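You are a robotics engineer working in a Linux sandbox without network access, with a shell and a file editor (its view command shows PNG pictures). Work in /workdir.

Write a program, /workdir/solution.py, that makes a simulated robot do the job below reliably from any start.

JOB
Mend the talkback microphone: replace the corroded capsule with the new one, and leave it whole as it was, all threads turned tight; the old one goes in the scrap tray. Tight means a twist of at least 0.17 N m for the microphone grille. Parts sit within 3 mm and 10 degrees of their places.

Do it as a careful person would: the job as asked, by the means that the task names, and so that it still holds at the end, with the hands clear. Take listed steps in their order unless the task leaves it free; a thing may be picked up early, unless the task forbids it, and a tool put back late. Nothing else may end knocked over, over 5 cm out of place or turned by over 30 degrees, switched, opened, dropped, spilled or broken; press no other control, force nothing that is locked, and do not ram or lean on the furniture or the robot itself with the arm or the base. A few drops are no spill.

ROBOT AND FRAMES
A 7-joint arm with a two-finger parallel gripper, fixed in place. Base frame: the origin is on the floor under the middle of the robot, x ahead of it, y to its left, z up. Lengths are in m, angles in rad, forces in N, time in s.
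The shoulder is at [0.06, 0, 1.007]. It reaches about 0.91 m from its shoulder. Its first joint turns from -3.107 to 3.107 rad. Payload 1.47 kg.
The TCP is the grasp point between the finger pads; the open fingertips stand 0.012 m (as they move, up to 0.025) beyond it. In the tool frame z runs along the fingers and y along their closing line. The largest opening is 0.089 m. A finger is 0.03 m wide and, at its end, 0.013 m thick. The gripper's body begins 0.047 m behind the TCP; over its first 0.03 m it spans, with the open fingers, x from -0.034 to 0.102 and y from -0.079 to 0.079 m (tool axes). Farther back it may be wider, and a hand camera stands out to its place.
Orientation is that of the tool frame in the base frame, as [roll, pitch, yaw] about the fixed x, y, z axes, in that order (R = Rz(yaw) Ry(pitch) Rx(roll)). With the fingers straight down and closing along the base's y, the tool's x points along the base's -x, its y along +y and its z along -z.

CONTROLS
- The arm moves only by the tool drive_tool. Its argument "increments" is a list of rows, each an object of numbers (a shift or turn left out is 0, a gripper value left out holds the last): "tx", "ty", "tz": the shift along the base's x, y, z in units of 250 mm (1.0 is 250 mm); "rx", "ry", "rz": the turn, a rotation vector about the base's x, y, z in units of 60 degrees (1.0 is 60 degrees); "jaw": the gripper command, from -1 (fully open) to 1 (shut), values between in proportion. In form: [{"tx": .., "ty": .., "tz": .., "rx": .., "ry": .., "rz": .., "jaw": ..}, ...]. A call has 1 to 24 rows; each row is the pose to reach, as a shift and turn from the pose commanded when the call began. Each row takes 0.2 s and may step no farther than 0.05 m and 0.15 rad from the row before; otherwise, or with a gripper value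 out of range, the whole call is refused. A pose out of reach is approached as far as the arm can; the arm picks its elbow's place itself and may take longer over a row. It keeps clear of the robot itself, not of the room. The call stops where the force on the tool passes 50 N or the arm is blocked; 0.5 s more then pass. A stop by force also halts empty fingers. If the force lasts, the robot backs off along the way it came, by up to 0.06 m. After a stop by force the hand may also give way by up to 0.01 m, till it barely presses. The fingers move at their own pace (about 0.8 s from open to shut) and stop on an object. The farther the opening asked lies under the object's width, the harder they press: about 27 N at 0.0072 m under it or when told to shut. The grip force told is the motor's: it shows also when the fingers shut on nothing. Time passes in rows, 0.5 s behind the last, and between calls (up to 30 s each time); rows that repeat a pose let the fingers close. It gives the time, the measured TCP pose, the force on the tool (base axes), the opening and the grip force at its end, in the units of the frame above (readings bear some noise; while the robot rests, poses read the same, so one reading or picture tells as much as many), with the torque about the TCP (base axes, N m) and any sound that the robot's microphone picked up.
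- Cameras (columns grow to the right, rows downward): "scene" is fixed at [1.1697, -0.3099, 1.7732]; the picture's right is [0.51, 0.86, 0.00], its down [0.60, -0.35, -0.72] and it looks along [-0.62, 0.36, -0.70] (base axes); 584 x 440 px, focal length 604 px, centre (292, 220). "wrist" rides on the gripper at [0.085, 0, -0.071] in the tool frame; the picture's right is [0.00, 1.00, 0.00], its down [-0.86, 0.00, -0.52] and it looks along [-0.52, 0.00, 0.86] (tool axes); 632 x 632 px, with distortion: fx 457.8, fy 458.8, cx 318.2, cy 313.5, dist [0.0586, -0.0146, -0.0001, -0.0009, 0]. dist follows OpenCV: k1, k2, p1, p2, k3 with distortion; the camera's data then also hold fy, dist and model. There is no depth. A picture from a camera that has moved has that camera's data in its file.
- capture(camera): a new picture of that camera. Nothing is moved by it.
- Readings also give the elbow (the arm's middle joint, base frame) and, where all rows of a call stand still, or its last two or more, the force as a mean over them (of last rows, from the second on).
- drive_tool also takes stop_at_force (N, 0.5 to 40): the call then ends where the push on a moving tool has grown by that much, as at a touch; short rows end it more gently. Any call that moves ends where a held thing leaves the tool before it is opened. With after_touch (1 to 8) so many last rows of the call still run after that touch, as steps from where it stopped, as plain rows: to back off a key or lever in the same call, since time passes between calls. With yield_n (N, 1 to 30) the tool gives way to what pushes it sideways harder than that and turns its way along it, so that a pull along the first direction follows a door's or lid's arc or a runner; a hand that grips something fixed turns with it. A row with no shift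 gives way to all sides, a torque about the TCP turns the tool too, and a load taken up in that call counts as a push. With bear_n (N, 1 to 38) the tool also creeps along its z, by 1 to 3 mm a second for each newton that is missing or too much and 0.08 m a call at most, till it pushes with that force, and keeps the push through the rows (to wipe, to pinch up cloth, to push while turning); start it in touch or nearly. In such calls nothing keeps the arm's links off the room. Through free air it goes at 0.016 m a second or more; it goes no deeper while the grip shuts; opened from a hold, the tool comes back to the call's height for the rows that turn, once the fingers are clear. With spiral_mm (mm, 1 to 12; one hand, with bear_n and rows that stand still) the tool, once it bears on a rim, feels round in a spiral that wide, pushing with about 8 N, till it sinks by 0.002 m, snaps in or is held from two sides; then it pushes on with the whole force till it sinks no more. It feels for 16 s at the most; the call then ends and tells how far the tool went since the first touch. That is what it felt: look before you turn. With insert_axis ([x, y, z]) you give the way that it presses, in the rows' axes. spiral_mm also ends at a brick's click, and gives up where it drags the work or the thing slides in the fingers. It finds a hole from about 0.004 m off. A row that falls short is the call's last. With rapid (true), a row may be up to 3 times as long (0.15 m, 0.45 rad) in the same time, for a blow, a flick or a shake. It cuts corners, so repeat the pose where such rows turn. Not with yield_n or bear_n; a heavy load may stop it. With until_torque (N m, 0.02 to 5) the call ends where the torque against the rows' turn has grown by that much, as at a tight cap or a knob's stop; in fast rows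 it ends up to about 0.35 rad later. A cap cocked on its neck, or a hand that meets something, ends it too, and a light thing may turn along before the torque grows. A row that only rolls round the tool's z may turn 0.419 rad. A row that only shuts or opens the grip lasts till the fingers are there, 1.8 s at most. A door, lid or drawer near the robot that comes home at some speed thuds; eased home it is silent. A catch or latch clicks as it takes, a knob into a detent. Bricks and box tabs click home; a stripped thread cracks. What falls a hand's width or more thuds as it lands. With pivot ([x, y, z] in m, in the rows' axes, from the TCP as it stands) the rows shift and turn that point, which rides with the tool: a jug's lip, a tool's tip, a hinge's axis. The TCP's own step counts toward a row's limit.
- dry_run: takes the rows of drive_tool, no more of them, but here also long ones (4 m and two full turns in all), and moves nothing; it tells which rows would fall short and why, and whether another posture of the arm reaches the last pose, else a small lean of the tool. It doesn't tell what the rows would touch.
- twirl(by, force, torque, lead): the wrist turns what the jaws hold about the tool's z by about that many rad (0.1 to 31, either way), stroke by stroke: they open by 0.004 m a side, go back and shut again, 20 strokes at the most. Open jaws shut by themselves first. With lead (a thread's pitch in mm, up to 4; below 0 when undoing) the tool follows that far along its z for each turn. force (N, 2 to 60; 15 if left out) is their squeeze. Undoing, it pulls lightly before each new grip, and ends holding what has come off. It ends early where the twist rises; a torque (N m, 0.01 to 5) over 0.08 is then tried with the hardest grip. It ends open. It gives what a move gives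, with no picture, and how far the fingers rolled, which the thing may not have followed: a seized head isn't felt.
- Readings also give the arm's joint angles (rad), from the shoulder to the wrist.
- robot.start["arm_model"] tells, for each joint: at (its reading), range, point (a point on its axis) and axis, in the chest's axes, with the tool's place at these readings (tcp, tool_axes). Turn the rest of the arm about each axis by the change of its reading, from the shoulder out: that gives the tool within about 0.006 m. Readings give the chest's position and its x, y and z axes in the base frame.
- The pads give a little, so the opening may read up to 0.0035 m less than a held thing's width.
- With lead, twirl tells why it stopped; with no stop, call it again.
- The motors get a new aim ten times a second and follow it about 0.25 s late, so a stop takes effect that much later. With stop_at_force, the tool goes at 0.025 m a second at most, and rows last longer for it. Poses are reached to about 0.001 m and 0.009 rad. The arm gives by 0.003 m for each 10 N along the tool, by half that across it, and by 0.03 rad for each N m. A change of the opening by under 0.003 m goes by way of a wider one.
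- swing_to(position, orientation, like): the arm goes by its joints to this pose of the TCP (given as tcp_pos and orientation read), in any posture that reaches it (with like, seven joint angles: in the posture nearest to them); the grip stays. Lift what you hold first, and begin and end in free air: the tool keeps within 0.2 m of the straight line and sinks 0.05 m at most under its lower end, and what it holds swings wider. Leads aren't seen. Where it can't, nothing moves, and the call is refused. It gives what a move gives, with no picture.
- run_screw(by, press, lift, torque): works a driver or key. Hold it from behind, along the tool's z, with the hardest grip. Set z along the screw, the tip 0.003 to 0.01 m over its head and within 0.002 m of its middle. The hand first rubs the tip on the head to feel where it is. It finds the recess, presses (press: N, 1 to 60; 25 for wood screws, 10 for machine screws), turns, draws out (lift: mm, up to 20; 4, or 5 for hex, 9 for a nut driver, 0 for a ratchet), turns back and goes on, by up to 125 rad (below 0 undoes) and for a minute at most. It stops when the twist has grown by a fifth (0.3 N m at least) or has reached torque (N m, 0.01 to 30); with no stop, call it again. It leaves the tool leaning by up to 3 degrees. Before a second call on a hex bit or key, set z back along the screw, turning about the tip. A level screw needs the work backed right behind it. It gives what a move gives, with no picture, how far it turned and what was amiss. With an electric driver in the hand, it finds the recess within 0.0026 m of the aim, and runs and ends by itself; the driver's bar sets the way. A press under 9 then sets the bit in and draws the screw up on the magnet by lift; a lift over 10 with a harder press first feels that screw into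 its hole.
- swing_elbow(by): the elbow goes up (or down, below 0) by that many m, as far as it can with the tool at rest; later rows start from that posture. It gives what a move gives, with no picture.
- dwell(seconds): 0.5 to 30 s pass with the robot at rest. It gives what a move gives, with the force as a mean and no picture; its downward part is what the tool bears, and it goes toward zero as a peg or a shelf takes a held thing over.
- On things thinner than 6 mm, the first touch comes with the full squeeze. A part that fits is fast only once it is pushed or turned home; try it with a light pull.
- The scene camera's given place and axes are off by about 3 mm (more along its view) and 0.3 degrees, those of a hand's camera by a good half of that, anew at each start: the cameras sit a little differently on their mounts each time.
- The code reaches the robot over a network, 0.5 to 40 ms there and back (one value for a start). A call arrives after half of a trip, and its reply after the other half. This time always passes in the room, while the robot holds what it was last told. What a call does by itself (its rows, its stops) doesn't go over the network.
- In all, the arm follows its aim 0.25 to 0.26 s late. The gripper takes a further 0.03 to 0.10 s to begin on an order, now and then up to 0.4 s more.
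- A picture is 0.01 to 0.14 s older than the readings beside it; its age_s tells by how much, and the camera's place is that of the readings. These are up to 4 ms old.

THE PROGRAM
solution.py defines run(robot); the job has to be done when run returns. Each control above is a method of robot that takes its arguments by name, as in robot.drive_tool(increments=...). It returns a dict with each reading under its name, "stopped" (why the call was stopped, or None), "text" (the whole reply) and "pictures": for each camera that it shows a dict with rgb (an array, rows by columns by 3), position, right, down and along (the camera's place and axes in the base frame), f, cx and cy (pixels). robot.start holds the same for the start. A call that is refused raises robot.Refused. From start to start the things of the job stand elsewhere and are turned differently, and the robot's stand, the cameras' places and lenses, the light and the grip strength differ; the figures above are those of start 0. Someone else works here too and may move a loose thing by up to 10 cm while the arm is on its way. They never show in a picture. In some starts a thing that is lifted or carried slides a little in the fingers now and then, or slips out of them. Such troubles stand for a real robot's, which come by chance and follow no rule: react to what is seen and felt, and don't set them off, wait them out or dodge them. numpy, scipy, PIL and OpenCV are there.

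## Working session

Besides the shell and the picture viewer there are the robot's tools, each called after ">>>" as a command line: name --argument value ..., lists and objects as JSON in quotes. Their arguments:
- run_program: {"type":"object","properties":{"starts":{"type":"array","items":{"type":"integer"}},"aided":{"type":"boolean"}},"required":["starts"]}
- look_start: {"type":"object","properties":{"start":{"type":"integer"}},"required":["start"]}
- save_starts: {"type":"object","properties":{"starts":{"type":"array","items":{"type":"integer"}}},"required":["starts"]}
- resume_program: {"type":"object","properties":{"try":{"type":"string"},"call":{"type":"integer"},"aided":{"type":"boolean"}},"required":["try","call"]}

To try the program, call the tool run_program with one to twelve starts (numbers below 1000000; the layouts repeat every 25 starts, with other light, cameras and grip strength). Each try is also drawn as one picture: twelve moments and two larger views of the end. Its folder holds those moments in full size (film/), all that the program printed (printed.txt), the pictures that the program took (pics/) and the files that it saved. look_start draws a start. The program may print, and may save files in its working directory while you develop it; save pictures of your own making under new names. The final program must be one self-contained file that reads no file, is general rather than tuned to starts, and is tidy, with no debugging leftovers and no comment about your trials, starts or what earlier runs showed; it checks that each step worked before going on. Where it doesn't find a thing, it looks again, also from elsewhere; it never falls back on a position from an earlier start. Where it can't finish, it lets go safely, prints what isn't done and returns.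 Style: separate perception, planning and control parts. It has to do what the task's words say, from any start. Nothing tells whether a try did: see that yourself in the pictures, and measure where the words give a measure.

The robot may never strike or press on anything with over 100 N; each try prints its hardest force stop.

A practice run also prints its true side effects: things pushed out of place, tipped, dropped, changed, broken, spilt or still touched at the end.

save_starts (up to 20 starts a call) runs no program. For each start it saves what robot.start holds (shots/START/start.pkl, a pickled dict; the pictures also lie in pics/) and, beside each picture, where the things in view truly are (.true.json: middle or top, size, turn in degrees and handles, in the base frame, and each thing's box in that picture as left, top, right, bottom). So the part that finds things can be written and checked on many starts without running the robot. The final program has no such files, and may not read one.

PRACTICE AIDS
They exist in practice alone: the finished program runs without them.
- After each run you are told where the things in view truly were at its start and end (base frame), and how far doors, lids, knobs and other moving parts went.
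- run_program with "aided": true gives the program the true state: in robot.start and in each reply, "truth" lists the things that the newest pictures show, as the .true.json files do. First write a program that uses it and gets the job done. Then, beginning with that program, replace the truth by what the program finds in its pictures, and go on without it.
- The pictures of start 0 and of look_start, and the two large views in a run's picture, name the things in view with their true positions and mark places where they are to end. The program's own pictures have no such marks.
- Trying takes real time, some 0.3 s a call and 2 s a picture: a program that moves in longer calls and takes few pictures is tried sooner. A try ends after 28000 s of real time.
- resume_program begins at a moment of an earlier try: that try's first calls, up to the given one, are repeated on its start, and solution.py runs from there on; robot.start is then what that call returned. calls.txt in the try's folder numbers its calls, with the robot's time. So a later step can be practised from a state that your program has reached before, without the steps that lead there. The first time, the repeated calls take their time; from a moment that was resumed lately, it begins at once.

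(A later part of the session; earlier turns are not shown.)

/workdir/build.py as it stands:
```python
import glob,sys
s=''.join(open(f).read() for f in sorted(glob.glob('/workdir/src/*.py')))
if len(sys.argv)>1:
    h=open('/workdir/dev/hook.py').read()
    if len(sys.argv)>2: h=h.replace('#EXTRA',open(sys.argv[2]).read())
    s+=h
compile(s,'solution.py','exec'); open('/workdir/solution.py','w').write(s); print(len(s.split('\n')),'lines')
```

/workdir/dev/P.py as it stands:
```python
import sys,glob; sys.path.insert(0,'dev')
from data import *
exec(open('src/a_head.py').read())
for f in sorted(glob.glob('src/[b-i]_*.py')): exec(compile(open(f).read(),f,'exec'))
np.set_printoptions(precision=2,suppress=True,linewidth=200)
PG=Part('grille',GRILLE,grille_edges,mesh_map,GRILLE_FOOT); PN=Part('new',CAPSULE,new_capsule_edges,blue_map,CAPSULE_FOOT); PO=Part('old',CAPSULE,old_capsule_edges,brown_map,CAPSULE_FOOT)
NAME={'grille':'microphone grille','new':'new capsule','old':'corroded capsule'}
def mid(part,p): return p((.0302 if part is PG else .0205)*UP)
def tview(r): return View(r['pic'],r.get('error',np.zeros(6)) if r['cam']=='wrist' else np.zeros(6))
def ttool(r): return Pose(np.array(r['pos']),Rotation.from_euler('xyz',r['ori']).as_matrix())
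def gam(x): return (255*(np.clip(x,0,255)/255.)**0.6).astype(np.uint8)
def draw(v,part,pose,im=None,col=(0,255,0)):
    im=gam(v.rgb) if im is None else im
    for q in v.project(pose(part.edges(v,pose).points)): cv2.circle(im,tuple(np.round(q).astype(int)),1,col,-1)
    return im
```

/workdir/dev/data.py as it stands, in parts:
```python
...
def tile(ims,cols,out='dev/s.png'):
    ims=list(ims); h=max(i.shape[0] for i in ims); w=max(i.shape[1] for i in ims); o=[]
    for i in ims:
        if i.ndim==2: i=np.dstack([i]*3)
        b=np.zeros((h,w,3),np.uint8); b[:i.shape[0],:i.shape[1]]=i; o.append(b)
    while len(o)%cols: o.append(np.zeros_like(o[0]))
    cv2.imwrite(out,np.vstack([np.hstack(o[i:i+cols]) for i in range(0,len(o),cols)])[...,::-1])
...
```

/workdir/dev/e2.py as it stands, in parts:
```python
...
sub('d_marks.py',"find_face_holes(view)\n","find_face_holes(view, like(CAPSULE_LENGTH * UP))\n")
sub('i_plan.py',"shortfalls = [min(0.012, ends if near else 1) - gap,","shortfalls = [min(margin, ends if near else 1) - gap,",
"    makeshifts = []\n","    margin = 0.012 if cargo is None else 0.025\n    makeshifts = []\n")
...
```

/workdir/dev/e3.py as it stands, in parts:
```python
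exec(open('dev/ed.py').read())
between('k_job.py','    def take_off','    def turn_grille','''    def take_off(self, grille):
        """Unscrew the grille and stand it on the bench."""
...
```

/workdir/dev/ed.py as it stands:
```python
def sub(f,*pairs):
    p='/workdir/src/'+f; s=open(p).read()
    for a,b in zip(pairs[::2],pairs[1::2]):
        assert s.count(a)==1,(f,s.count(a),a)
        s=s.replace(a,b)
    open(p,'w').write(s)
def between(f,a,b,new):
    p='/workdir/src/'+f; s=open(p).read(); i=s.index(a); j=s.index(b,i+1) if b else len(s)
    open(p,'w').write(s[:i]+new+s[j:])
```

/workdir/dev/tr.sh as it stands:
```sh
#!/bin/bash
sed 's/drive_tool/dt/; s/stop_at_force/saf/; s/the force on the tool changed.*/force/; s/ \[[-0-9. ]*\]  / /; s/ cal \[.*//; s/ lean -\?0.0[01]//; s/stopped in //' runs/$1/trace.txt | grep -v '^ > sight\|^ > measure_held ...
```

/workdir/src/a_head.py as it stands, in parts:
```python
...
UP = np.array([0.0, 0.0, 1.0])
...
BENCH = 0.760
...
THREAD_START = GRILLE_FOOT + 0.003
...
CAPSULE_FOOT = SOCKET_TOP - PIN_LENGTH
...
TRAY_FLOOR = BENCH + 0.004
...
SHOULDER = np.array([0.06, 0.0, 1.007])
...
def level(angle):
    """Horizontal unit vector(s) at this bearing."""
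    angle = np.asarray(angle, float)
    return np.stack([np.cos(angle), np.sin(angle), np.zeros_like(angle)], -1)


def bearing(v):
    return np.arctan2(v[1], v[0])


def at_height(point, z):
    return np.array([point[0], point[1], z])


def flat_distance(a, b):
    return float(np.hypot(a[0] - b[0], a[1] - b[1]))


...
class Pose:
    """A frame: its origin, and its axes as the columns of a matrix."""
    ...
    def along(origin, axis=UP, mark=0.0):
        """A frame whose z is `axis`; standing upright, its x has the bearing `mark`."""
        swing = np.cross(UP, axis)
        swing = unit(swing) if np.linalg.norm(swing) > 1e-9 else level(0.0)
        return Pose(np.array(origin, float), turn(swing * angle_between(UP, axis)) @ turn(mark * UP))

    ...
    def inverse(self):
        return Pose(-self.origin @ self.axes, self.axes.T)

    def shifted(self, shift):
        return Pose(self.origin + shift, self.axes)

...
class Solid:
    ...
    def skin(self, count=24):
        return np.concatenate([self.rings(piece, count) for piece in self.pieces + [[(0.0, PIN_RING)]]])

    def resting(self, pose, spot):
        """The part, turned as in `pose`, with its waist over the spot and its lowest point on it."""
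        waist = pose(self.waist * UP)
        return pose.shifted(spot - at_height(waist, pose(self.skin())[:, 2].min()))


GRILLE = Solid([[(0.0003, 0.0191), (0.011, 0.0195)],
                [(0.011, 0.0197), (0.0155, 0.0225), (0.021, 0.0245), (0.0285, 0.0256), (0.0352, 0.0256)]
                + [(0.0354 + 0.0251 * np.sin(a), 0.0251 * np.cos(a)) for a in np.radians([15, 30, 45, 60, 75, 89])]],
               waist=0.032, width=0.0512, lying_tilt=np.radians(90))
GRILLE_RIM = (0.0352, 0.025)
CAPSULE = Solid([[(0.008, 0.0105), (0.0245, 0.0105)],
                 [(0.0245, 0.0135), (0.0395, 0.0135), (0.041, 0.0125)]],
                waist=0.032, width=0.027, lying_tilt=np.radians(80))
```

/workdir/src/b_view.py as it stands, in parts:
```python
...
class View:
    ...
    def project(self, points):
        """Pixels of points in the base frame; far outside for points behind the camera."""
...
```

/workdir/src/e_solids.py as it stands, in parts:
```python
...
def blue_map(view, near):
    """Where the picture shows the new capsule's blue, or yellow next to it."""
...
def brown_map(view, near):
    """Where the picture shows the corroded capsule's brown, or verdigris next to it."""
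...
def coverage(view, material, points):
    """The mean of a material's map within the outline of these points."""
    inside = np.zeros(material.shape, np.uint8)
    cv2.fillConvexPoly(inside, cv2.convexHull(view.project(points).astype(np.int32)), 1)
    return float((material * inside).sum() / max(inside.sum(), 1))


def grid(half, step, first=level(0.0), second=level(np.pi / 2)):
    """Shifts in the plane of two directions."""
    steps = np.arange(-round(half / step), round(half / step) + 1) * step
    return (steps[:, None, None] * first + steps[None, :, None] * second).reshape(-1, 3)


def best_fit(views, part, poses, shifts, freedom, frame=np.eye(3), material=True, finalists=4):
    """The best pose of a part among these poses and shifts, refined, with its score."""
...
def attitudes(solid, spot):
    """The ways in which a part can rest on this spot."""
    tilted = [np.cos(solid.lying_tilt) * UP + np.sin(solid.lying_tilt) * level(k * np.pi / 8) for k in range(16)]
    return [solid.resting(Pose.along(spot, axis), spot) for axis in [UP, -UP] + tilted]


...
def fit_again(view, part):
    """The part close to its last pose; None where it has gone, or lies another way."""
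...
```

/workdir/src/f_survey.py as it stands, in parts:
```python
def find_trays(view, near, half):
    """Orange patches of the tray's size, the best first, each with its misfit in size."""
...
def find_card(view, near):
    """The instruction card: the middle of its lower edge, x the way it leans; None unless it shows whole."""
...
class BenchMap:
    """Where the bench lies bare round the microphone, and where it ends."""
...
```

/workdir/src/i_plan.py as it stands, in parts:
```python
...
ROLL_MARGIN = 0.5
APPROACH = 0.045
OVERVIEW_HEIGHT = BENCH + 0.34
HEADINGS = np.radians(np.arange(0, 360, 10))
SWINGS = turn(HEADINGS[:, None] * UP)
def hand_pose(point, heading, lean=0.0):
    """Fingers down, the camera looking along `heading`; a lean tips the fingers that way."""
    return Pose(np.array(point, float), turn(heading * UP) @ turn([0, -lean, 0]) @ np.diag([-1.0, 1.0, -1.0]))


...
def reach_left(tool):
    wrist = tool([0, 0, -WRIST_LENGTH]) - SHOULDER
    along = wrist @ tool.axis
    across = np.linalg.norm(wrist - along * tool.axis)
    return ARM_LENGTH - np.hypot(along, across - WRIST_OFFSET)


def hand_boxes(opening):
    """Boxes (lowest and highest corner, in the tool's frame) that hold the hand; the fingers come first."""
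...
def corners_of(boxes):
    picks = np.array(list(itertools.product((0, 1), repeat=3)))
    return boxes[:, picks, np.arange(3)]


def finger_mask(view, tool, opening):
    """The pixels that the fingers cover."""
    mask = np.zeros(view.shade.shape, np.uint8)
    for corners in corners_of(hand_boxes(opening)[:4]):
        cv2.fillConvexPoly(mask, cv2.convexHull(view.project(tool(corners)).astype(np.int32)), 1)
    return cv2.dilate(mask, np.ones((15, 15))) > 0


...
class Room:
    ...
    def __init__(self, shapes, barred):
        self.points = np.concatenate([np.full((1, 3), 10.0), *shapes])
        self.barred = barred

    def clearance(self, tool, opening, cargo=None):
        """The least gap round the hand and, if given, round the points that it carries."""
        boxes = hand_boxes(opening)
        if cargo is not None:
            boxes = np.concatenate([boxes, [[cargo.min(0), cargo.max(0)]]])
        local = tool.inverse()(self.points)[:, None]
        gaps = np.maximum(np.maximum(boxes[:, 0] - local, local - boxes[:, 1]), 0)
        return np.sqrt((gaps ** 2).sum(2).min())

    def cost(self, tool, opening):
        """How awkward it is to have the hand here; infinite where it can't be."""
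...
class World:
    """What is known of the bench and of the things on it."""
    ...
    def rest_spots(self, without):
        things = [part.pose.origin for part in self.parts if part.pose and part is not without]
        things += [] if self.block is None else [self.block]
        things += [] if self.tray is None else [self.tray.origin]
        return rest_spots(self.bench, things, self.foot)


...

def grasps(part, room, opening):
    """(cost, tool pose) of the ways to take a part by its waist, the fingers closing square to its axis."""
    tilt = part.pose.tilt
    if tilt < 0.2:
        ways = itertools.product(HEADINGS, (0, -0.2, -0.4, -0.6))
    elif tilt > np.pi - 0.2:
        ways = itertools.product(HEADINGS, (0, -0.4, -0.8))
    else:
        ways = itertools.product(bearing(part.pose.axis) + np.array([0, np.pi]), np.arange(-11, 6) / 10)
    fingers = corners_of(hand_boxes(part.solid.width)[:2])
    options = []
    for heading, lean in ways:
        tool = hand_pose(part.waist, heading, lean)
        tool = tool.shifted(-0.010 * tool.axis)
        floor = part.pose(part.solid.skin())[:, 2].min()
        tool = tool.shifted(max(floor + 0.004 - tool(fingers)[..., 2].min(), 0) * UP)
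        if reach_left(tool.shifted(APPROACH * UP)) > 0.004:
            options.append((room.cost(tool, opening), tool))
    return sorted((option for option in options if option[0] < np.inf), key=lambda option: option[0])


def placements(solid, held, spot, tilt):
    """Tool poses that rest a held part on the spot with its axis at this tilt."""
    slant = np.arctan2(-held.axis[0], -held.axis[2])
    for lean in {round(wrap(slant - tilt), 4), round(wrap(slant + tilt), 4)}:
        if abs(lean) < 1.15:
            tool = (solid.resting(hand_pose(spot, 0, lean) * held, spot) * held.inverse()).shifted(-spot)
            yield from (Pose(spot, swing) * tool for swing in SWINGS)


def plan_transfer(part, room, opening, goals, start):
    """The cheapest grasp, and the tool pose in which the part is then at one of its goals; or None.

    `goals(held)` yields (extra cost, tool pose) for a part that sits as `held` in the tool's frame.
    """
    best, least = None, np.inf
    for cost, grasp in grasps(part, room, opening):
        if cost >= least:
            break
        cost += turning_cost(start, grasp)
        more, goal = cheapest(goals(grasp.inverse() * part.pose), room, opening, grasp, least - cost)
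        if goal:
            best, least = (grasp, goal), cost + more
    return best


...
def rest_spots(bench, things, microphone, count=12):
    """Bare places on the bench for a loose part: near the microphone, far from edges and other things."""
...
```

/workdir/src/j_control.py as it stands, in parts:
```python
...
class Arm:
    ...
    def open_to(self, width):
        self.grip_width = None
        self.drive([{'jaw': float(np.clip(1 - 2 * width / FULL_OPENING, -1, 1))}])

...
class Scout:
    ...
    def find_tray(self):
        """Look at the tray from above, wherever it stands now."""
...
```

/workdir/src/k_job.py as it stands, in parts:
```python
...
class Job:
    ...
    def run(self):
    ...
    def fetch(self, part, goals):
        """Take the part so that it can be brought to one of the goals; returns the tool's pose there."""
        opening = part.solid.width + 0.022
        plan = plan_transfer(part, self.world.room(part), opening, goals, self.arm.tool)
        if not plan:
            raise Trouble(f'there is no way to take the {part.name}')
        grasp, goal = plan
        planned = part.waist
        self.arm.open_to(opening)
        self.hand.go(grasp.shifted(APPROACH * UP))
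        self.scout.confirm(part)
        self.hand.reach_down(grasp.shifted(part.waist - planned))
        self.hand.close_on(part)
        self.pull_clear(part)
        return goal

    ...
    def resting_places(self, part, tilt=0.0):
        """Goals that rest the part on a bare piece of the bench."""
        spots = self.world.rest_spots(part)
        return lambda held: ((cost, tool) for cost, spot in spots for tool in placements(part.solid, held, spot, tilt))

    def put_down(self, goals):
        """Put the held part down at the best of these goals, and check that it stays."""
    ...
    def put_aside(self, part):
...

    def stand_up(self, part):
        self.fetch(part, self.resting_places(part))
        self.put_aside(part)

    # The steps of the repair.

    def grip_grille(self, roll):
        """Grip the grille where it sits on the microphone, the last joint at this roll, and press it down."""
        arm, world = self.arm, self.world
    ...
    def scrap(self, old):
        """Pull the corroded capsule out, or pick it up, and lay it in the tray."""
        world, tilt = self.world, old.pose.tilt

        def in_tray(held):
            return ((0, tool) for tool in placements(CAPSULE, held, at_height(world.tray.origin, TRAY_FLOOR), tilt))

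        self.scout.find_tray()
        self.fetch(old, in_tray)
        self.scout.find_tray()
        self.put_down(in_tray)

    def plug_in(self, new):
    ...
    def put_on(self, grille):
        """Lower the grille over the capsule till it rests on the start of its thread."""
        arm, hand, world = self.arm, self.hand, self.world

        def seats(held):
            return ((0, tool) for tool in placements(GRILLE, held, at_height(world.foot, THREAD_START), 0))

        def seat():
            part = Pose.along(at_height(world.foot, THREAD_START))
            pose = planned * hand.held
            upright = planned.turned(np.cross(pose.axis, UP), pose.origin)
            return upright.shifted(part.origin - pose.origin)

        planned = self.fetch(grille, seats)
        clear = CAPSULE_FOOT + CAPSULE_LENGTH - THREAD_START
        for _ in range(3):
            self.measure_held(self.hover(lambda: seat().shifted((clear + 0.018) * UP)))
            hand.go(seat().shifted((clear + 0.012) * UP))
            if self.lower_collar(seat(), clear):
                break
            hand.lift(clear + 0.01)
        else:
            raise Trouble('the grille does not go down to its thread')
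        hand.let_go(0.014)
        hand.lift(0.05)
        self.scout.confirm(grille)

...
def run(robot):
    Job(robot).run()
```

View /workdir/dev/s.png

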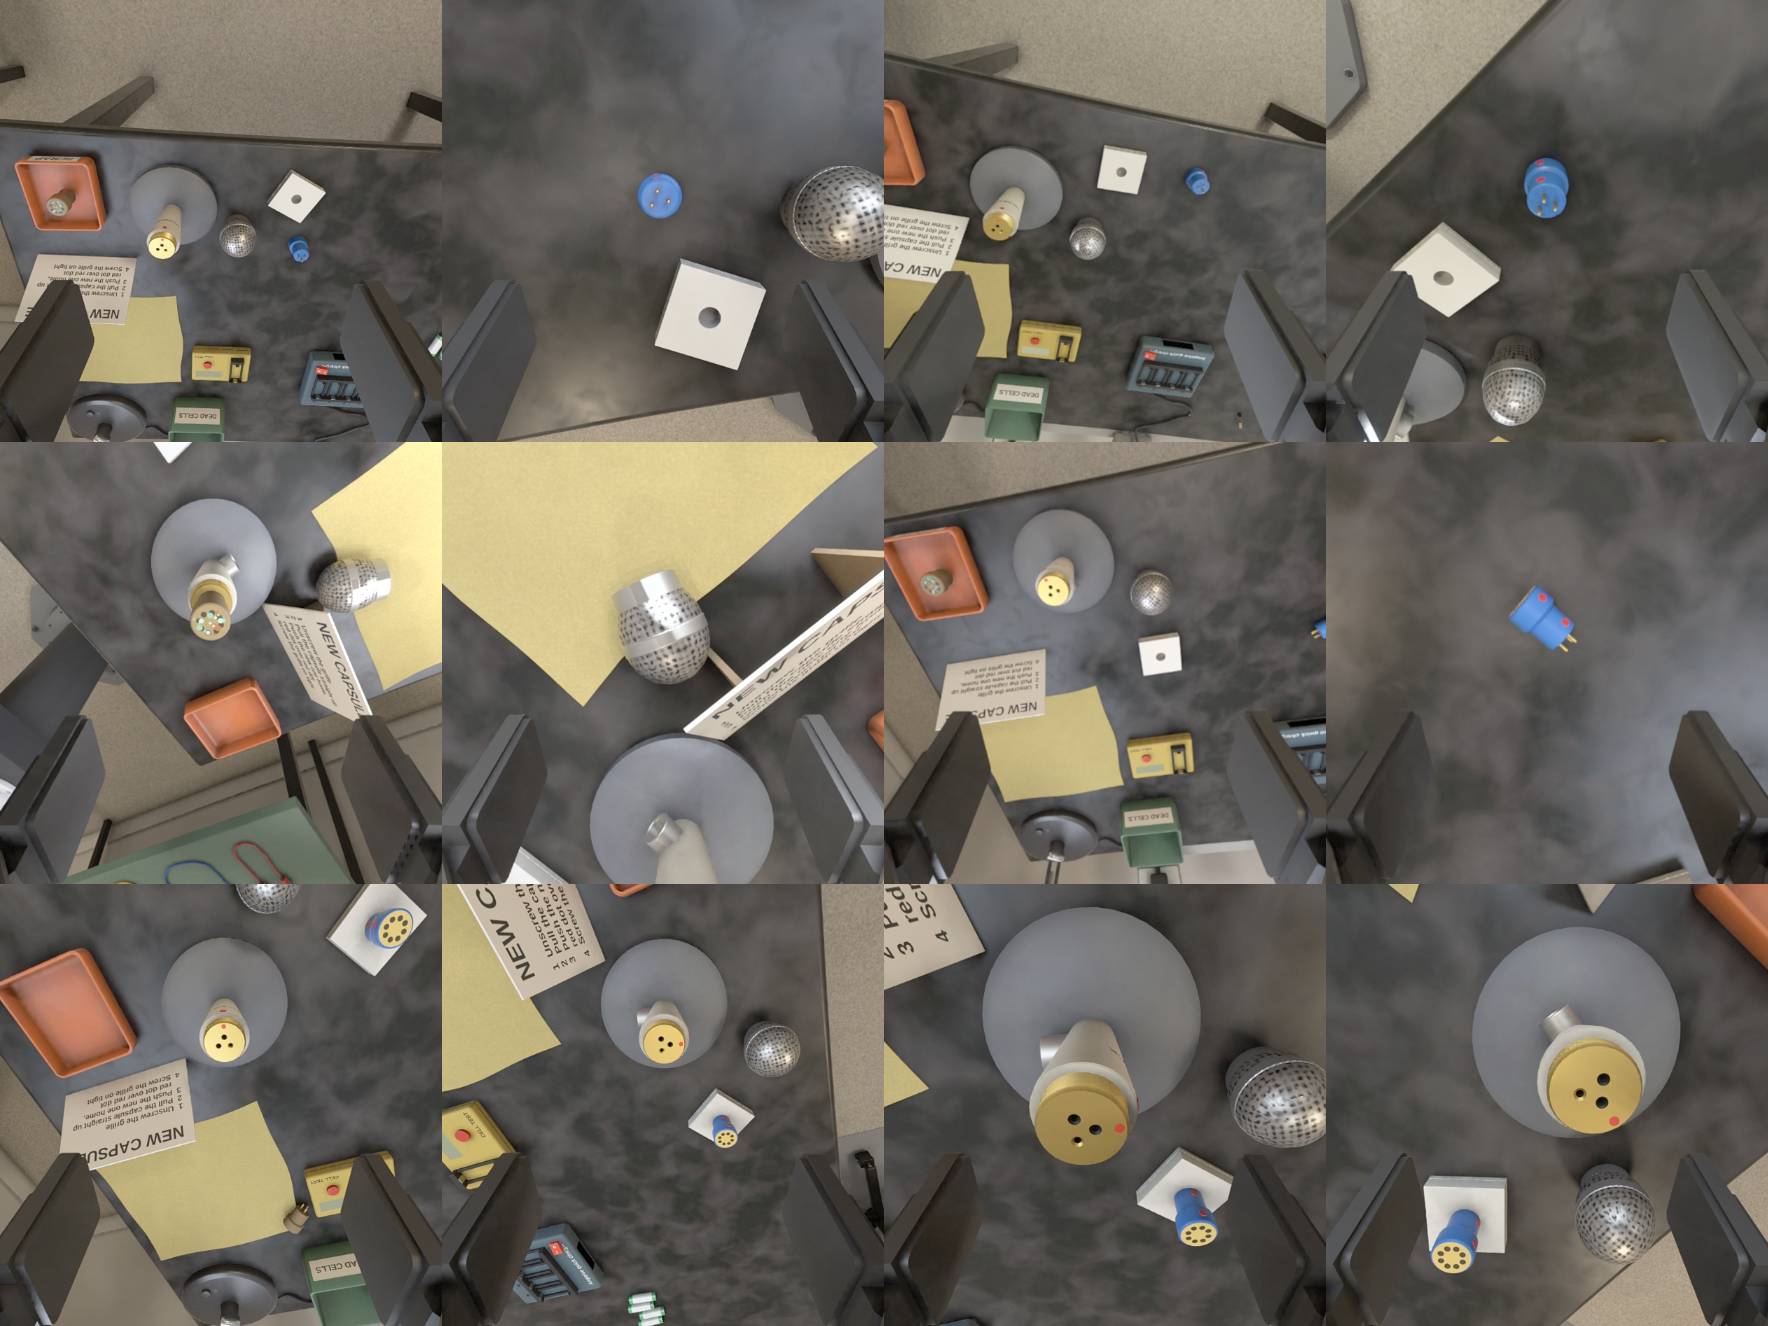

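```bash
cd /workdir && python3 - <<'E'
exec(open('dev/ed.py').read())
between('i_plan.py','def grasps(','def placements','''def grasp_of(solid, pose, heading, lean, room, opening):
    """(cost, tool pose) for taking a part by its waist, the fingers just clear of what it rests on."""
    tool = hand_pose(pose(solid.waist * UP), heading, lean)
    tool = tool.shifted(-0.010 * tool.axis)
    fingers = tool(corners_of(hand_boxes(solid.width)[:2]))
    tool = tool.shifted(max(pose(solid.skin())[:, 2].min() + 0.004 - fingers[..., 2].min(), 0) * UP)
    return (room.cost(tool, opening) if reach_left(tool.shifted(APPROACH * UP)) > 0.004 else np.inf), tool


def grasps(part, room, opening):
    """(cost, tool pose) of the ways to take a part, the cheapest first; the fingers close square to its axis."""
    tilt = part.pose.tilt
    if tilt < 0.2:
        ways = itertools.product(HEADINGS, (0, -0.2, -0.4, -0.6))
    elif tilt > np.pi - 0.2:
        ways = itertools.product(HEADINGS, (0, 0.3, -0.4, -0.7, -0.9))
    else:
        ways = itertools.product(bearing(part.pose.axis) + np.array([0, np.pi]), np.arange(-11, 6) / 10)
    options = [grasp_of(part.solid, part.pose, heading, lean, room, opening) for heading, lean in ways]
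    return sorted((option for option in options if option[0] < np.inf), key=lambda option: option[0])


''')
sub('i_plan.py','def plan_transfer(','''def resting_goals(solid, spots, tilt):
    """Goals (see plan_transfer) that rest a part on one of these (cost, spot) at this tilt."""
    return lambda held: ((cost, tool) for cost, spot in spots for tool in placements(solid, held, spot, tilt))


def righting_goals(part, spots, room, opening):
    """Goals that lay a fallen part where, and the way round in which, the hand can next stand it up."""
    solid = part.solid

    def righting_cost(spot, heading):
        pose = solid.lying(spot, heading)
        ways = ((heading + np.pi, 0.5), (heading, -1.1))
        return min(grasp_of(solid, pose, *way, room, opening)[0] for way in ways)

    table = np.array([[cost + righting_cost(spot, heading) for heading in HEADINGS] for cost, spot in spots])
    table = ndimage.maximum_filter1d(np.minimum(table, 20), 3, mode='wrap')
    tilt = solid.lying_tilt + (0.45 if part.pose.tilt > 2.4 else 0)

    def goals(held):
        for costs, (_, spot) in zip(table, spots):
            for tool in placements(solid, held, spot, tilt):
                yield costs[round(bearing(tool.axes @ held.axis) / HEADINGS[1]) % len(HEADINGS)], tool

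    return goals


def plan_transfer(''')
sub('a_head.py','''        return pose.shifted(spot - at_height(waist, pose(self.skin())[:, 2].min()))
''','''        return pose.shifted(spot - at_height(waist, pose(self.skin())[:, 2].min()))

    def lying(self, spot, heading):
        """The part on its side on the spot, its top toward `heading`."""
        axis = np.cos(self.lying_tilt) * UP + np.sin(self.lying_tilt) * level(heading)
        return self.resting(Pose.along(spot, axis), spot)

    @property
    def opening(self):
        """How far the fingers open to go round it."""
        return self.width + 0.022
''')
sub('e_solids.py','''    tilted = [np.cos(solid.lying_tilt) * UP + np.sin(solid.lying_tilt) * level(k * np.pi / 8) for k in range(16)]
    return [solid.resting(Pose.along(spot, axis), spot) for axis in [UP, -UP] + tilted]
''','''    return ([solid.resting(Pose.along(spot, axis), spot) for axis in (UP, -UP)]
            + [solid.lying(spot, k * np.pi / 8) for k in range(16)])
''')
# the opening follows from the part
sub('i_plan.py',"def grasp_of(solid, pose, heading, lean, room, opening):","def grasp_of(solid, pose, heading, lean, room):",
"    return (room.cost(tool, opening) if reach_left","    return (room.cost(tool, solid.opening) if reach_left",
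"def grasps(part, room, opening):","def grasps(part, room):","heading, lean, room, opening) for heading","heading, lean, room) for heading",
"def righting_goals(part, spots, room, opening):","def righting_goals(part, spots, room):","*way, room, opening)[0]","*way, room)[0]",
"def plan_transfer(part, room, opening, goals, start):","def plan_transfer(part, room, goals, start):",
"in grasps(part, room, opening):","in grasps(part, room):","part.pose), room, opening, grasp, least","part.pose), room, part.solid.opening, grasp, least")
sub('k_job.py','''        opening = part.solid.width + 0.022
        plan = plan_transfer(part, self.world.room(part), opening, goals, self.arm.tool)
''','''        plan = plan_transfer(part, self.world.room(part), goals, self.arm.tool)
''','''        self.arm.open_to(opening)
''','''        self.arm.open_to(part.solid.opening)
''','''        spots = self.world.rest_spots(part)
        return lambda held: ((cost, tool) for cost, spot in spots for tool in placements(part.solid, held, spot, tilt))
''','''        return resting_goals(part.solid, self.world.rest_spots(part), tilt)
''','''    def stand_up(self, part):
        self.fetch(part, self.resting_places(part))
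        self.put_aside(part)
''','''    def stand_up(self, part):
        """Stand a fallen part up or, where the hand can't do that in one go, lay it so that it can."""
        room, goals = self.world.room(part), self.resting_places(part)
        if not plan_transfer(part, room, goals, self.arm.tool):
            goals = righting_goals(part, self.world.rest_spots(part), room)
        self.fetch(part, goals)
        self.put_down(goals)
''','''        world, tilt = self.world, old.pose.tilt

        def in_tray(held):
            return ((0, tool) for tool in placements(CAPSULE, held, at_height(world.tray.origin, TRAY_FLOOR), tilt))

        self.scout.find_tray()
        self.fetch(old, in_tray)
        self.scout.find_tray()
        self.put_down(in_tray)
''','''        tilt = min((0, CAPSULE.lying_tilt, np.pi), key=lambda rest: abs(rest - old.pose.tilt))

        def in_tray():
            self.scout.find_tray()
            return resting_goals(CAPSULE, [(0, at_height(self.world.tray.origin, TRAY_FLOOR))], tilt)

        self.fetch(old, in_tray())
        self.put_down(in_tray())
''','''        def seats(held):
            return ((0, tool) for tool in placements(GRILLE, held, at_height(world.foot, THREAD_START), 0))

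''','','''self.fetch(grille, seats)''','''self.fetch(grille, resting_goals(GRILLE, [(0, at_height(world.foot, THREAD_START))], 0))''')
E
cat > dev/tstand.py <<'E'
exec(open('dev/P.py').read())
import time,collections
from multiprocessing import Pool
def world_of(d):
    R=run(d); r=[r for r in R if r['cam']=='wrist'][0]; v=tview(r); w=World(); T=r['T']
    w.foot=at_height(T['talkback microphone']['centre'],BENCH); w.card=find_card(v,w.foot)
    w.tray=[t for t,m in find_trays(v,w.foot,.35)][0]; w.block=np.array(T['new capsule']['centre'])
    w.bench=BenchMap(v,w.foot,finger_mask(v,ttool(r),r['width'])); return w,ttool(r)
def one(d):
    w,start=world_of(d); rng=np.random.default_rng(int(d.split('start')[1])); out=[]
    for trial in range(8):
        part=(w.grille,w.new)[trial%2]; w.grille.pose=w.new.pose=None
        gs=w.rest_spots(w.grille)[0][1]
        if part is w.new: w.grille.pose=Pose.along(gs)
        else: w.new.pose=Pose.along(at_height(w.foot,CAPSULE_FOOT))
        c=w.block if part is w.new else gs
        while True:
            spot=at_height(c,BENCH)+rng.uniform(0.02,.12)*level(rng.uniform(0,7))
            col,row_=((spot-w.bench.plan.corner)[:2]/.003).astype(int)
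            if w.bench.room[row_,col]>.025 and flat_distance(spot,gs)>(.05 if part is w.new else 0): break
        up=part is w.new and trial%4==3
        part.pose=part.solid.resting(Pose.along(spot,-UP),spot) if up else part.solid.lying(spot,rng.uniform(0,7))
        t0=time.time(); res='loop'
        for move in range(4):
            room=w.room(part); spots=w.rest_spots(part); plan=plan_transfer(part,room,resting_goals(part.solid,spots,0),start)
            if plan: res=move+1; break
            plan=plan_transfer(part,room,righting_goals(part,spots,room),start)
            if not plan: res='stuck%d r%.2f'%(move,flat_distance(spot,SHOULDER)); break
            p=plan[1]*plan[0].inverse()*part.pose
            part.pose=part.solid.lying(at_height(p(part.solid.waist*UP),BENCH),bearing(p.axis)+rng.normal(0,.1))
        out.append((part.name[:3]+('U' if up else ''),res,time.time()-t0))
    return out
if __name__=='__main__':
    ds=sorted(glob.glob('runs/030_*'))+['runs/029_start%d'%s for s in (2,5,7,8,9,11,16,17,20)]
    with Pool(4) as p: O=sum(p.map(one,ds),[])
    print(sorted(collections.Counter((a,str(b)) for a,b,c in O).items())); print(np.percentile([c for a,b,c in O],[50,90,100]))
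E
nproc; time OMP_NUM_THREADS=1 python3 dev/tstand.py
```

```text
2
Still running in the background as job /tmp/bash_jobs.1000/78611b5cdb7a (pid 6568).
```

```bash
cat /tmp/bash_jobs.1000/78611b5cdb7a/stdout /tmp/bash_jobs.1000/78611b5cdb7a/stderr
```

```text
2
[(('gri', '1'), 23), (('gri', '2'), 39), (('gri', 'loop'), 1), (('gri', 'stuck0 r0.40'), 1), (('gri', 'stuck0 r0.53'), 1), (('gri', 'stuck0 r0.54'), 2), (('gri', 'stuck0 r0.55'), 1), (('gri', 'stuck0 r0.56'), 1), (('gri', 'stuck0 r0.57'), 1), (('gri', 'stuck0 r0.58'), 3), (('gri', 'stuck0 r0.60'), 1), (('gri', 'stuck0 r0.73'), 1), (('gri', 'stuck0 r0.75'), 1), (('gri', 'stuck0 r0.76'), 2), (('gri', 'stuck0 r0.77'), 1), (('gri', 'stuck0 r0.79'), 1), (('new', '1'), 15), (('new', '2'), 13), (('new', 'stuck0 r0.50'), 1), (('new', 'stuck0 r0.58'), 2), (('new', 'stuck0 r0.62'), 2), (('new', 'stuck0 r0.71'), 1), (('new', 'stuck0 r0.73'), 2), (('new', 'stuck0 r0.74'), 1), (('new', 'stuck0 r0.75'), 1), (('new', 'stuck0 r0.76'), 1), (('new', 'stuck0 r0.87'), 1), (('newU', '2'), 33), (('newU', '3'), 2), (('newU', '4'), 1), (('newU', 'stuck0 r0.72'), 1), (('newU', 'stuck0 r0.75'), 2), (('newU', 'stuck0 r0.77'), 1)]
[  6.31  34.27 116.38]

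real	10m11.887s
user	19m18.078s
sys	0m2.114s
```

```bash
cd /workdir && python3 - <<'E'
exec(open('dev/ed.py').read())
sub('i_plan.py','''    """(cost, tool pose) of the ways to take a part, the cheapest first; the fingers close square to its axis."""
    tilt = part.pose.tilt
    if tilt < 0.2:
        ways = itertools.product(HEADINGS, (0, -0.2, -0.4, -0.6))
    elif tilt > np.pi - 0.2:
        ways = itertools.product(HEADINGS, (0, 0.3, -0.4, -0.7, -0.9))
    else:
        ways = itertools.product(bearing(part.pose.axis) + np.array([0, np.pi]), np.arange(-11, 6) / 10)
    options = [grasp_of(part.solid, part.pose, heading, lean, room) for heading, lean in ways]
    return sorted(''','''    """(cost, tool pose) of the ways to take a part, the cheapest first.

    The fingers close square to its axis; a lying part that is hemmed in may also be taken skew.
    """
    tilt, skews = part.pose.tilt, [0]
    if tilt < 0.2:
        headings, leans = HEADINGS, (0, -0.2, -0.4, -0.6)
    elif tilt > np.pi - 0.2:
        headings, leans = HEADINGS, (0, 0.3, -0.4, -0.7, -0.9)
    else:
        headings, leans = bearing(part.pose.axis) + np.array([0, np.pi]), np.arange(-11, 6) / 10
        skews = [0, 0.35, -0.35, 0.7, -0.7]
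    options = []
    for heading, skew, lean in itertools.product(headings, skews, leans):
        cost, tool = grasp_of(part.solid, part.pose, heading + skew, lean, room)
        options.append((cost + 30 * abs(skew), tool))
    return sorted(''','''        if abs(lean) < 1.15:
''','''        if abs(lean) < 1.15 and (tilt > 0 or abs(held.axis[1]) < 0.25):
''','''        """The least gap round the hand and, if given, round the points that it carries."""
''','''        """The least gap, up to FAR, round the hand and, if given, round the points that it carries."""
''','''        local = tool.inverse()(self.points)[:, None]
        gaps = np.maximum(np.maximum(boxes[:, 0] - local, local - boxes[:, 1]), 0)
        return np.sqrt((gaps ** 2).sum(2).min())
''','''        local = tool.inverse()(self.points)
        local = local[((local > boxes[:, 0].min(0) - FAR) & (local < boxes[:, 1].max(0) + FAR)).all(1), None]
        gaps = np.maximum(np.maximum(boxes[:, 0] - local, local - boxes[:, 1]), 0)
        return np.sqrt((gaps ** 2).sum(2).min(initial=FAR ** 2))
''','''np.concatenate([np.full((1, 3), 10.0), *shapes])''','''np.concatenate([np.empty((0, 3)), *shapes])''',
'''APPROACH = 0.045
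''','''APPROACH = 0.045
FAR = 0.026
''','''    picks = np.array(list(itertools.product((0, 1), repeat=3)))
    return boxes[:, picks, np.arange(3)]''','''    return boxes[:, np.indices((2, 2, 2)).reshape(3, -1).T, np.arange(3)]''')
E
sed -i 's/Pool(4)/Pool(2)/' dev/tstand.py; time OMP_NUM_THREADS=1 timeout 570 python3 dev/tstand.py
```

```text
[(('gri', '1'), 25), (('gri', '2'), 51), (('gri', 'loop'), 1), (('gri', 'stuck0 r0.56'), 1), (('gri', 'stuck0 r0.58'), 1), (('gri', 'stuck0 r0.77'), 1), (('new', '1'), 16), (('new', '2'), 22), (('new', '4'), 1), (('new', 'stuck0 r0.58'), 1), (('newU', '2'), 33), (('newU', '3'), 3), (('newU', 'stuck0 r0.72'), 2), (('newU', 'stuck0 r0.75'), 2)]
[ 4.19 13.99 41.87]
real	9m7.869s
user	16m43.835s
sys	0m2.916s
```

```bash
cd /workdir && python3 build.py dev dev/extra.py
```

```text
2189 lines
```

>>> run_program --starts '[33,34,36,37]' --aided true

```text
start 33: the program ran to its end; ended at 815 s after 508 calls; force stops 0; side effects: none; picture: runs/033_start33/film.png
truly, at the start (base frame, m): talkback microphone middle [0.611, 0.255, 0.812], turned -96.0 degrees; new capsule middle [0.585, 0.425, 0.786], turned -97.0 degrees; microphone grille middle [0.611, 0.255, 0.884], turned -96.0 degrees; talk scrap top [0.596, 0.111, 0.764], turned -87.0 degrees; scrap tray middle [0.596, 0.111, 0.773], turned -87.0 degrees
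truly, at the end (base frame, m): talkback microphone middle [0.611, 0.255, 0.812], turned -96.0 degrees; microphone grille middle [0.611, 0.255, 0.884], turned -90.0 degrees; corroded capsule middle [0.598, 0.115, 0.784], turned -101.0 degrees; talk scrap top [0.595, 0.111, 0.764], turned -87.0 degrees; scrap tray middle [0.595, 0.111, 0.773], turned -87.0 degrees; white capsule block middle [0.585, 0.425, 0.767], turned -117.0 degrees; tester key middle [0.938, 0.315, 0.782], slid to -0.0 (shut 0.0, open 0.002); duster middle [0.912, 0.142, 0.76]; battery tester middle [0.95, 0.34, 0.775], turned 0.0 degrees
truly, parts that move: tester key slides from 0 (shut) to 2 (open) mm: -0 at the start, -0 to -0 on the way, -0 at the end; charger switch turns from -12 (shut) to 12 (open) degrees: -12 at the start, -12 to -12 on the way, -12 at the end; spring contact slides from 0 (shut) to 3 (open) mm: -0 at the start, -0 to -0 on the way, -0 at the end
Trouble: the corroded capsule is not where it was
Trouble: the corroded capsule is nowhere to be seen
FORCED DROP n 1 0.028
Trouble: the part slipped out of the fingers
surve take_ scrap searc searc plug_ searc stand stand plug_ put_o screw T 0.27 turned 18.8 sim 815 cpu 101 pics 56

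start 34: the program ran to its end; ended at 755 s after 457 calls; force stops 0; side effects: none; picture: runs/033_start34/film.png
truly, at the start (base frame, m): talkback microphone middle [0.547, 0.263, 0.812], turned -92.0 degrees; new capsule middle [0.489, 0.398, 0.786], turned -69.0 degrees; microphone grille middle [0.547, 0.263, 0.884], turned -92.0 degrees; talk scrap top [0.513, 0.089, 0.764], turned -80.0 degrees; scrap tray middle [0.513, 0.089, 0.773], turned -80.0 degrees
truly, at the end (base frame, m): talkback microphone middle [0.547, 0.263, 0.812], turned -92.0 degrees; microphone grille middle [0.547, 0.263, 0.884], turned -62.0 degrees; corroded capsule middle [0.515, 0.092, 0.784], turned -92.0 degrees; talk scrap top [0.513, 0.089, 0.764], turned -80.0 degrees; white capsule block middle [0.489, 0.398, 0.767], turned -89.0 degrees; scrap tray middle [0.513, 0.089, 0.773], turned -80.0 degrees; tester key middle [0.838, 0.315, 0.782], slid to -0.0 (shut 0.0, open 0.002); duster middle [0.812, 0.142, 0.76]; battery tester middle [0.85, 0.34, 0.775], turned 0.0 degrees
truly, parts that move: tester key slides from 0 (shut) to 2 (open) mm: -0 at the start, -0 to -0 on the way, -0 at the end; charger switch turns from -12 (shut) to 12 (open) degrees: -12 at the start, -12 to -12 on the way, -12 at the end; spring contact slides from 0 (shut) to 3 (open) mm: -0 at the start, -0 to -0 on the way, -0 at the end; desk lamp switch slides from 0 (shut) to 2 (open) mm: -0 at the start, -0 to -0 on the way, -0 at the end
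FORCED DROP n 1 0.034
Trouble: the part slipped out of the fingers
Trouble: the new capsule is not where it was
Trouble: the grille is not where it was
surve take_ scrap plug_ searc stand stand searc stand plug_ put_o searc put_o screw T 0.27 turned 18.9 sim 755 cpu 81 pics 43

start 36: the program ran to its end; ended at 565 s after 338 calls; force stops 0; side effects: none; picture: runs/033_start36/film.png
truly, at the start (base frame, m): talkback microphone middle [0.583, 0.154, 0.812], turned -85.0 degrees; new capsule middle [0.618, 0.28, 0.786], turned -62.0 degrees; microphone grille middle [0.583, 0.154, 0.884], turned -85.0 degrees; talk scrap top [0.508, -0.026, 0.764], turned -92.0 degrees; scrap tray middle [0.508, -0.026, 0.773], turned -92.0 degrees
truly, at the end (base frame, m): talkback microphone middle [0.583, 0.154, 0.812], turned -85.0 degrees; microphone grille middle [0.583, 0.154, 0.884], turned -150.0 degrees; corroded capsule middle [0.51, -0.024, 0.784], turned -75.0 degrees; talk scrap top [0.508, -0.026, 0.764], turned -92.0 degrees; white capsule block middle [0.618, 0.28, 0.767], turned -82.0 degrees; scrap tray middle [0.508, -0.026, 0.773], turned -92.0 degrees; tester key middle [0.838, 0.215, 0.782], slid to -0.0 (shut 0.0, open 0.002); duster middle [0.812, 0.042, 0.76]; battery tester middle [0.85, 0.24, 0.775], turned 0.0 degrees
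truly, parts that move: tester key slides from 0 (shut) to 2 (open) mm: -0 at the start, -0 to -0 on the way, -0 at the end; charger switch turns from -12 (shut) to 12 (open) degrees: -12 at the start, -12 to -12 on the way, -12 at the end; spring contact slides from 0 (shut) to 3 (open) mm: -0 at the start, -0 to -0 on the way, -0 at the end; desk lamp switch slides from 0 (shut) to 2 (open) mm: -0 at the start, -0 to -0 on the way, -0 at the end
FORCED DROP g 1 0.008
Trouble: the part slipped out of the fingers
Trouble: the grille is not where it was
surve take_ searc scrap plug_ stand searc stand put_o screw T 0.29 turned 18.7 sim 565 cpu 80 pics 32

start 37: the program ran to its end; ended at 528 s after 344 calls; force stops 0; side effects: none; picture: runs/033_start37/film.png
truly, at the start (base frame, m): talkback microphone middle [0.545, 0.153, 0.812], turned -72.0 degrees; new capsule middle [0.694, 0.26, 0.786], turned -70.0 degrees; microphone grille middle [0.545, 0.153, 0.884], turned -72.0 degrees; talk scrap top [0.53, -0.001, 0.764], turned -91.0 degrees
truly, at the end (base frame, m): talkback microphone middle [0.545, 0.154, 0.812], turned -72.0 degrees; microphone grille middle [0.545, 0.154, 0.884], turned -71.0 degrees; corroded capsule middle [0.532, 0.003, 0.784], turned -82.0 degrees; talk scrap top [0.53, -0.001, 0.764], turned -91.0 degrees; scrap tray middle [0.53, -0.001, 0.773], turned -91.0 degrees; white capsule block middle [0.694, 0.26, 0.767], turned -90.0 degrees; duster middle [0.862, 0.042, 0.76]
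truly, parts that move: tester key slides from 0 (shut) to 2 (open) mm: -0 at the start, -0 to -0 on the way, -0 at the end; spring contact slides from 0 (shut) to 3 (open) mm: -0 at the start, -0 to -0 on the way, -0 at the end
FORCED DROP n 1 0.024
Trouble: the part slipped out of the fingers
Trouble: the grille is not where it was
surve take_ scrap plug_ searc plug_ put_o searc put_o screw T 0.25 turned 18.9 sim 528 cpu 53 pics 32
```

```bash
cd /workdir && cat > dev/tt.py <<'E'
exec(open('dev/P.py').read())
import re
out=[];ims=[]
for d in sorted(glob.glob('runs/029*')+glob.glob('runs/03*')):
    R=run(d)
    for k,r in enumerate(R):
        t=r['T'].get('corroded capsule')
        if r['label']=='scrap' and t and t['tilt']<3 and t['centre'][2]<.79 and flat_distance(r['pos'],t['centre'])<.02 and r['pos'][2]<.87 and r['width']>.04:
            v=tview(r); PO.pose=Pose.along(np.array(t['centre'])-.0205*UP+[.0005,.0005,0])
            shifts = grid(0.012, 0.0015)
            pose, score = best_fit([v], PO, [PO.pose], shifts, [0.003, 0.003, 0.0005, 0.005, 0.005, 0.1])
            cov=coverage(v,brown_map(v,pose.origin),pose(CAPSULE.skin()))
            ok=fit_again(v,PO) is not None
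            out.append((score,cov,ok,d[5:],k+2))
            q=v.project(pose(.025*UP)).astype(int); ims.append((score,np.vstack([gam(v.rgb)[q[1]-90:q[1]+90,q[0]-90:q[0]+90],np.dstack([255*brown_map(v,pose.origin)]*3).astype(np.uint8)[q[1]-90:q[1]+90,q[0]-90:q[0]+90]])))
out.sort()
for o in out[:10]: print('%.2f %.2f'%o[:2],*o[2:])
print(len(out),np.percentile([o[:2] for o in out],[10,50,90],axis=0))
ims.sort(key=lambda x:x[0]); tile([i for s,i in ims[:6]+ims[-2:]],8)
E
python3 dev/tt.py;  W=120 dev/tr.sh 033_start33 | sed -n '/== scrap/,/== plug/p' | grep -v '^   [0-9]* [ds]' | tr '\n' ';' | tr -s ' ' | cut -c1-1800
```

```text
1.22 0.30 True 029_start17 10
1.24 0.30 True 032_start31 15
1.26 0.29 True 031_start27 11
1.26 0.25 True 031_start30 11
1.28 0.60 True 032_start34 11
1.28 0.24 True 029_start2 10
1.29 0.32 True 030_start4 11
1.30 0.36 True 030_start22 11
1.32 0.70 True 030_start19 11
1.33 0.70 True 030_start23 11
35 [[1.27 0.3 ]
 [1.36 0.46]
 [1.43 0.76]]
== scrap corroded capsule; pic 8; > confirm corroded capsule; pic 9; < sight_microphone [610.9 254.6] err [-0.1 -0.4]; < confirm at [611. 255. 858.] tilt 0.2 err [-0.2 -0.1 0.3] tilt* 0 dyaw -174; wrench [0.5 0.2 0.7] -0.010; pic 10; > confirm corroded capsule; pic 11; ! confirm the corroded capsule is not where it was; ! scrap the corroded capsule is not where it was;== search corroded capsule; pic 12; > inspect corroded capsule; pic 13; pic 14; < inspect None; > inspect corroded capsule; pic 15; pic 16; < inspect None; > inspect corroded capsule; ! inspect there is no place to look from; pic 17; > inspect corroded capsule; pic 18; pic 19; < inspect None; pic 20; pic 21; > inspect corroded capsule; pic 22; pic 23; < inspect None; pic 24; > inspect corroded capsule; ! inspect there is no place to look from; > inspect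 corroded capsule; pic 25; pic 26; < inspect None; > inspect corroded capsule; ! inspect there is no place to look from; pic 27; > inspect corroded capsule; pic 28; pic 29; < inspect None; pic 30; pic 31; ! search the corroded capsule is nowhere to be seen;== search corroded capsule; pic 32; > inspect corroded capsule; pic 33; pic 34; < inspect at [598. 115. 764.] tilt 0.2 err [-0.5 -0.3 0.5] tilt* 0 dyaw -169; < search at [598. 115. 764.] tilt 0.2 err [-0.5 -0.3 0.5] tilt* 0 dyaw -169;== plug_in new capsule;
```

View /workdir/dev/s.png

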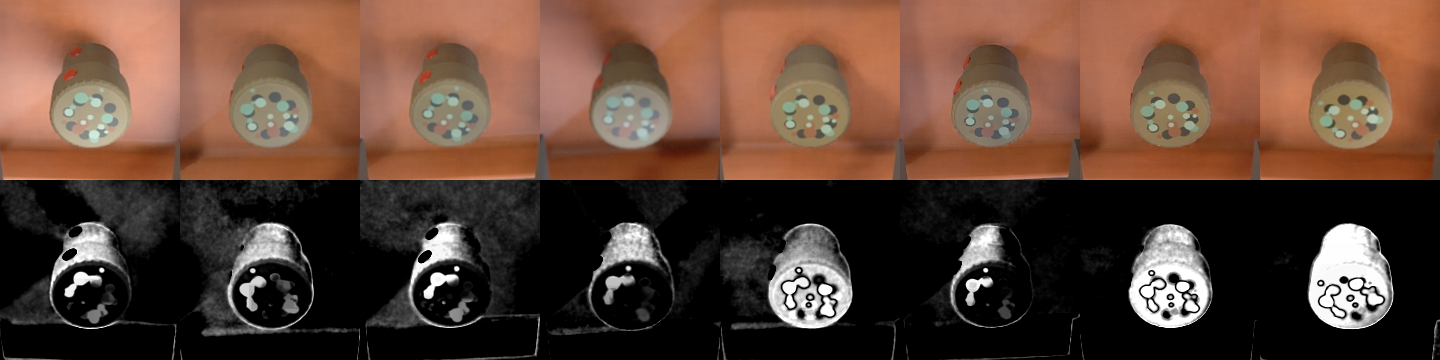

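```bash
cd /workdir && cat > dev/x.py <<'E'
exec(open('dev/P.py').read())
R=run('runs/033_start33'); ims=[]
for k in (11,12,13,14,34):
    r=R[k-2]; v=tview(r); t=r['T'].get('corroded capsule'); print(k,r['pos'],r['width'],t and (t['centre'],t['tilt']))
    c=np.array([.598,.115,.7845]) if not t else np.array(t['centre']); pose=Pose.along(c-.0205*UP)
    p,s=best_fit([v], PO, [pose], grid(.012,.0015), [0.003, 0.003, 0.0005, 0.005, 0.005, 0.1]); print('  %.2f'%s,coverage(v,brown_map(v,c),pose(CAPSULE.skin())))
    q=np.clip(v.project(pose(.025*UP)).astype(int),110,520); cut=lambda x:x[q[1]-110:q[1]+110,q[0]-110:q[0]+110]
    g=lambda m: np.dstack([255*m]*3).astype(np.uint8)
    ims.append(np.vstack([cut(draw(v,PO,p)),cut(g(brown_map(v,c))),cut(g(blue_map(v,c)))]))
tile(ims,5)
E
python3 dev/x.py
```

```text
11 [0.6  0.11 0.87] 0.0444 ([0.598, 0.115, 0.784], 0)
  1.39 0.40647517200360084
12 [0.5 0.1 1.1] 0.0885 ([0.598, 0.115, 0.784], 0)
  1.40 0.2957171535305314
13 [0.6  0.11 0.88] 0.0885 ([0.598, 0.115, 0.784], 0)
  1.31 0.3338371550965452
14 [0.6  0.12 0.88] 0.0885 ([0.598, 0.115, 0.784], 0)
  1.36 0.3705095888963386
34 [0.6  0.11 0.88] 0.0885 ([0.598, 0.115, 0.784], 0)
  1.37 0.36499689149486364
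```

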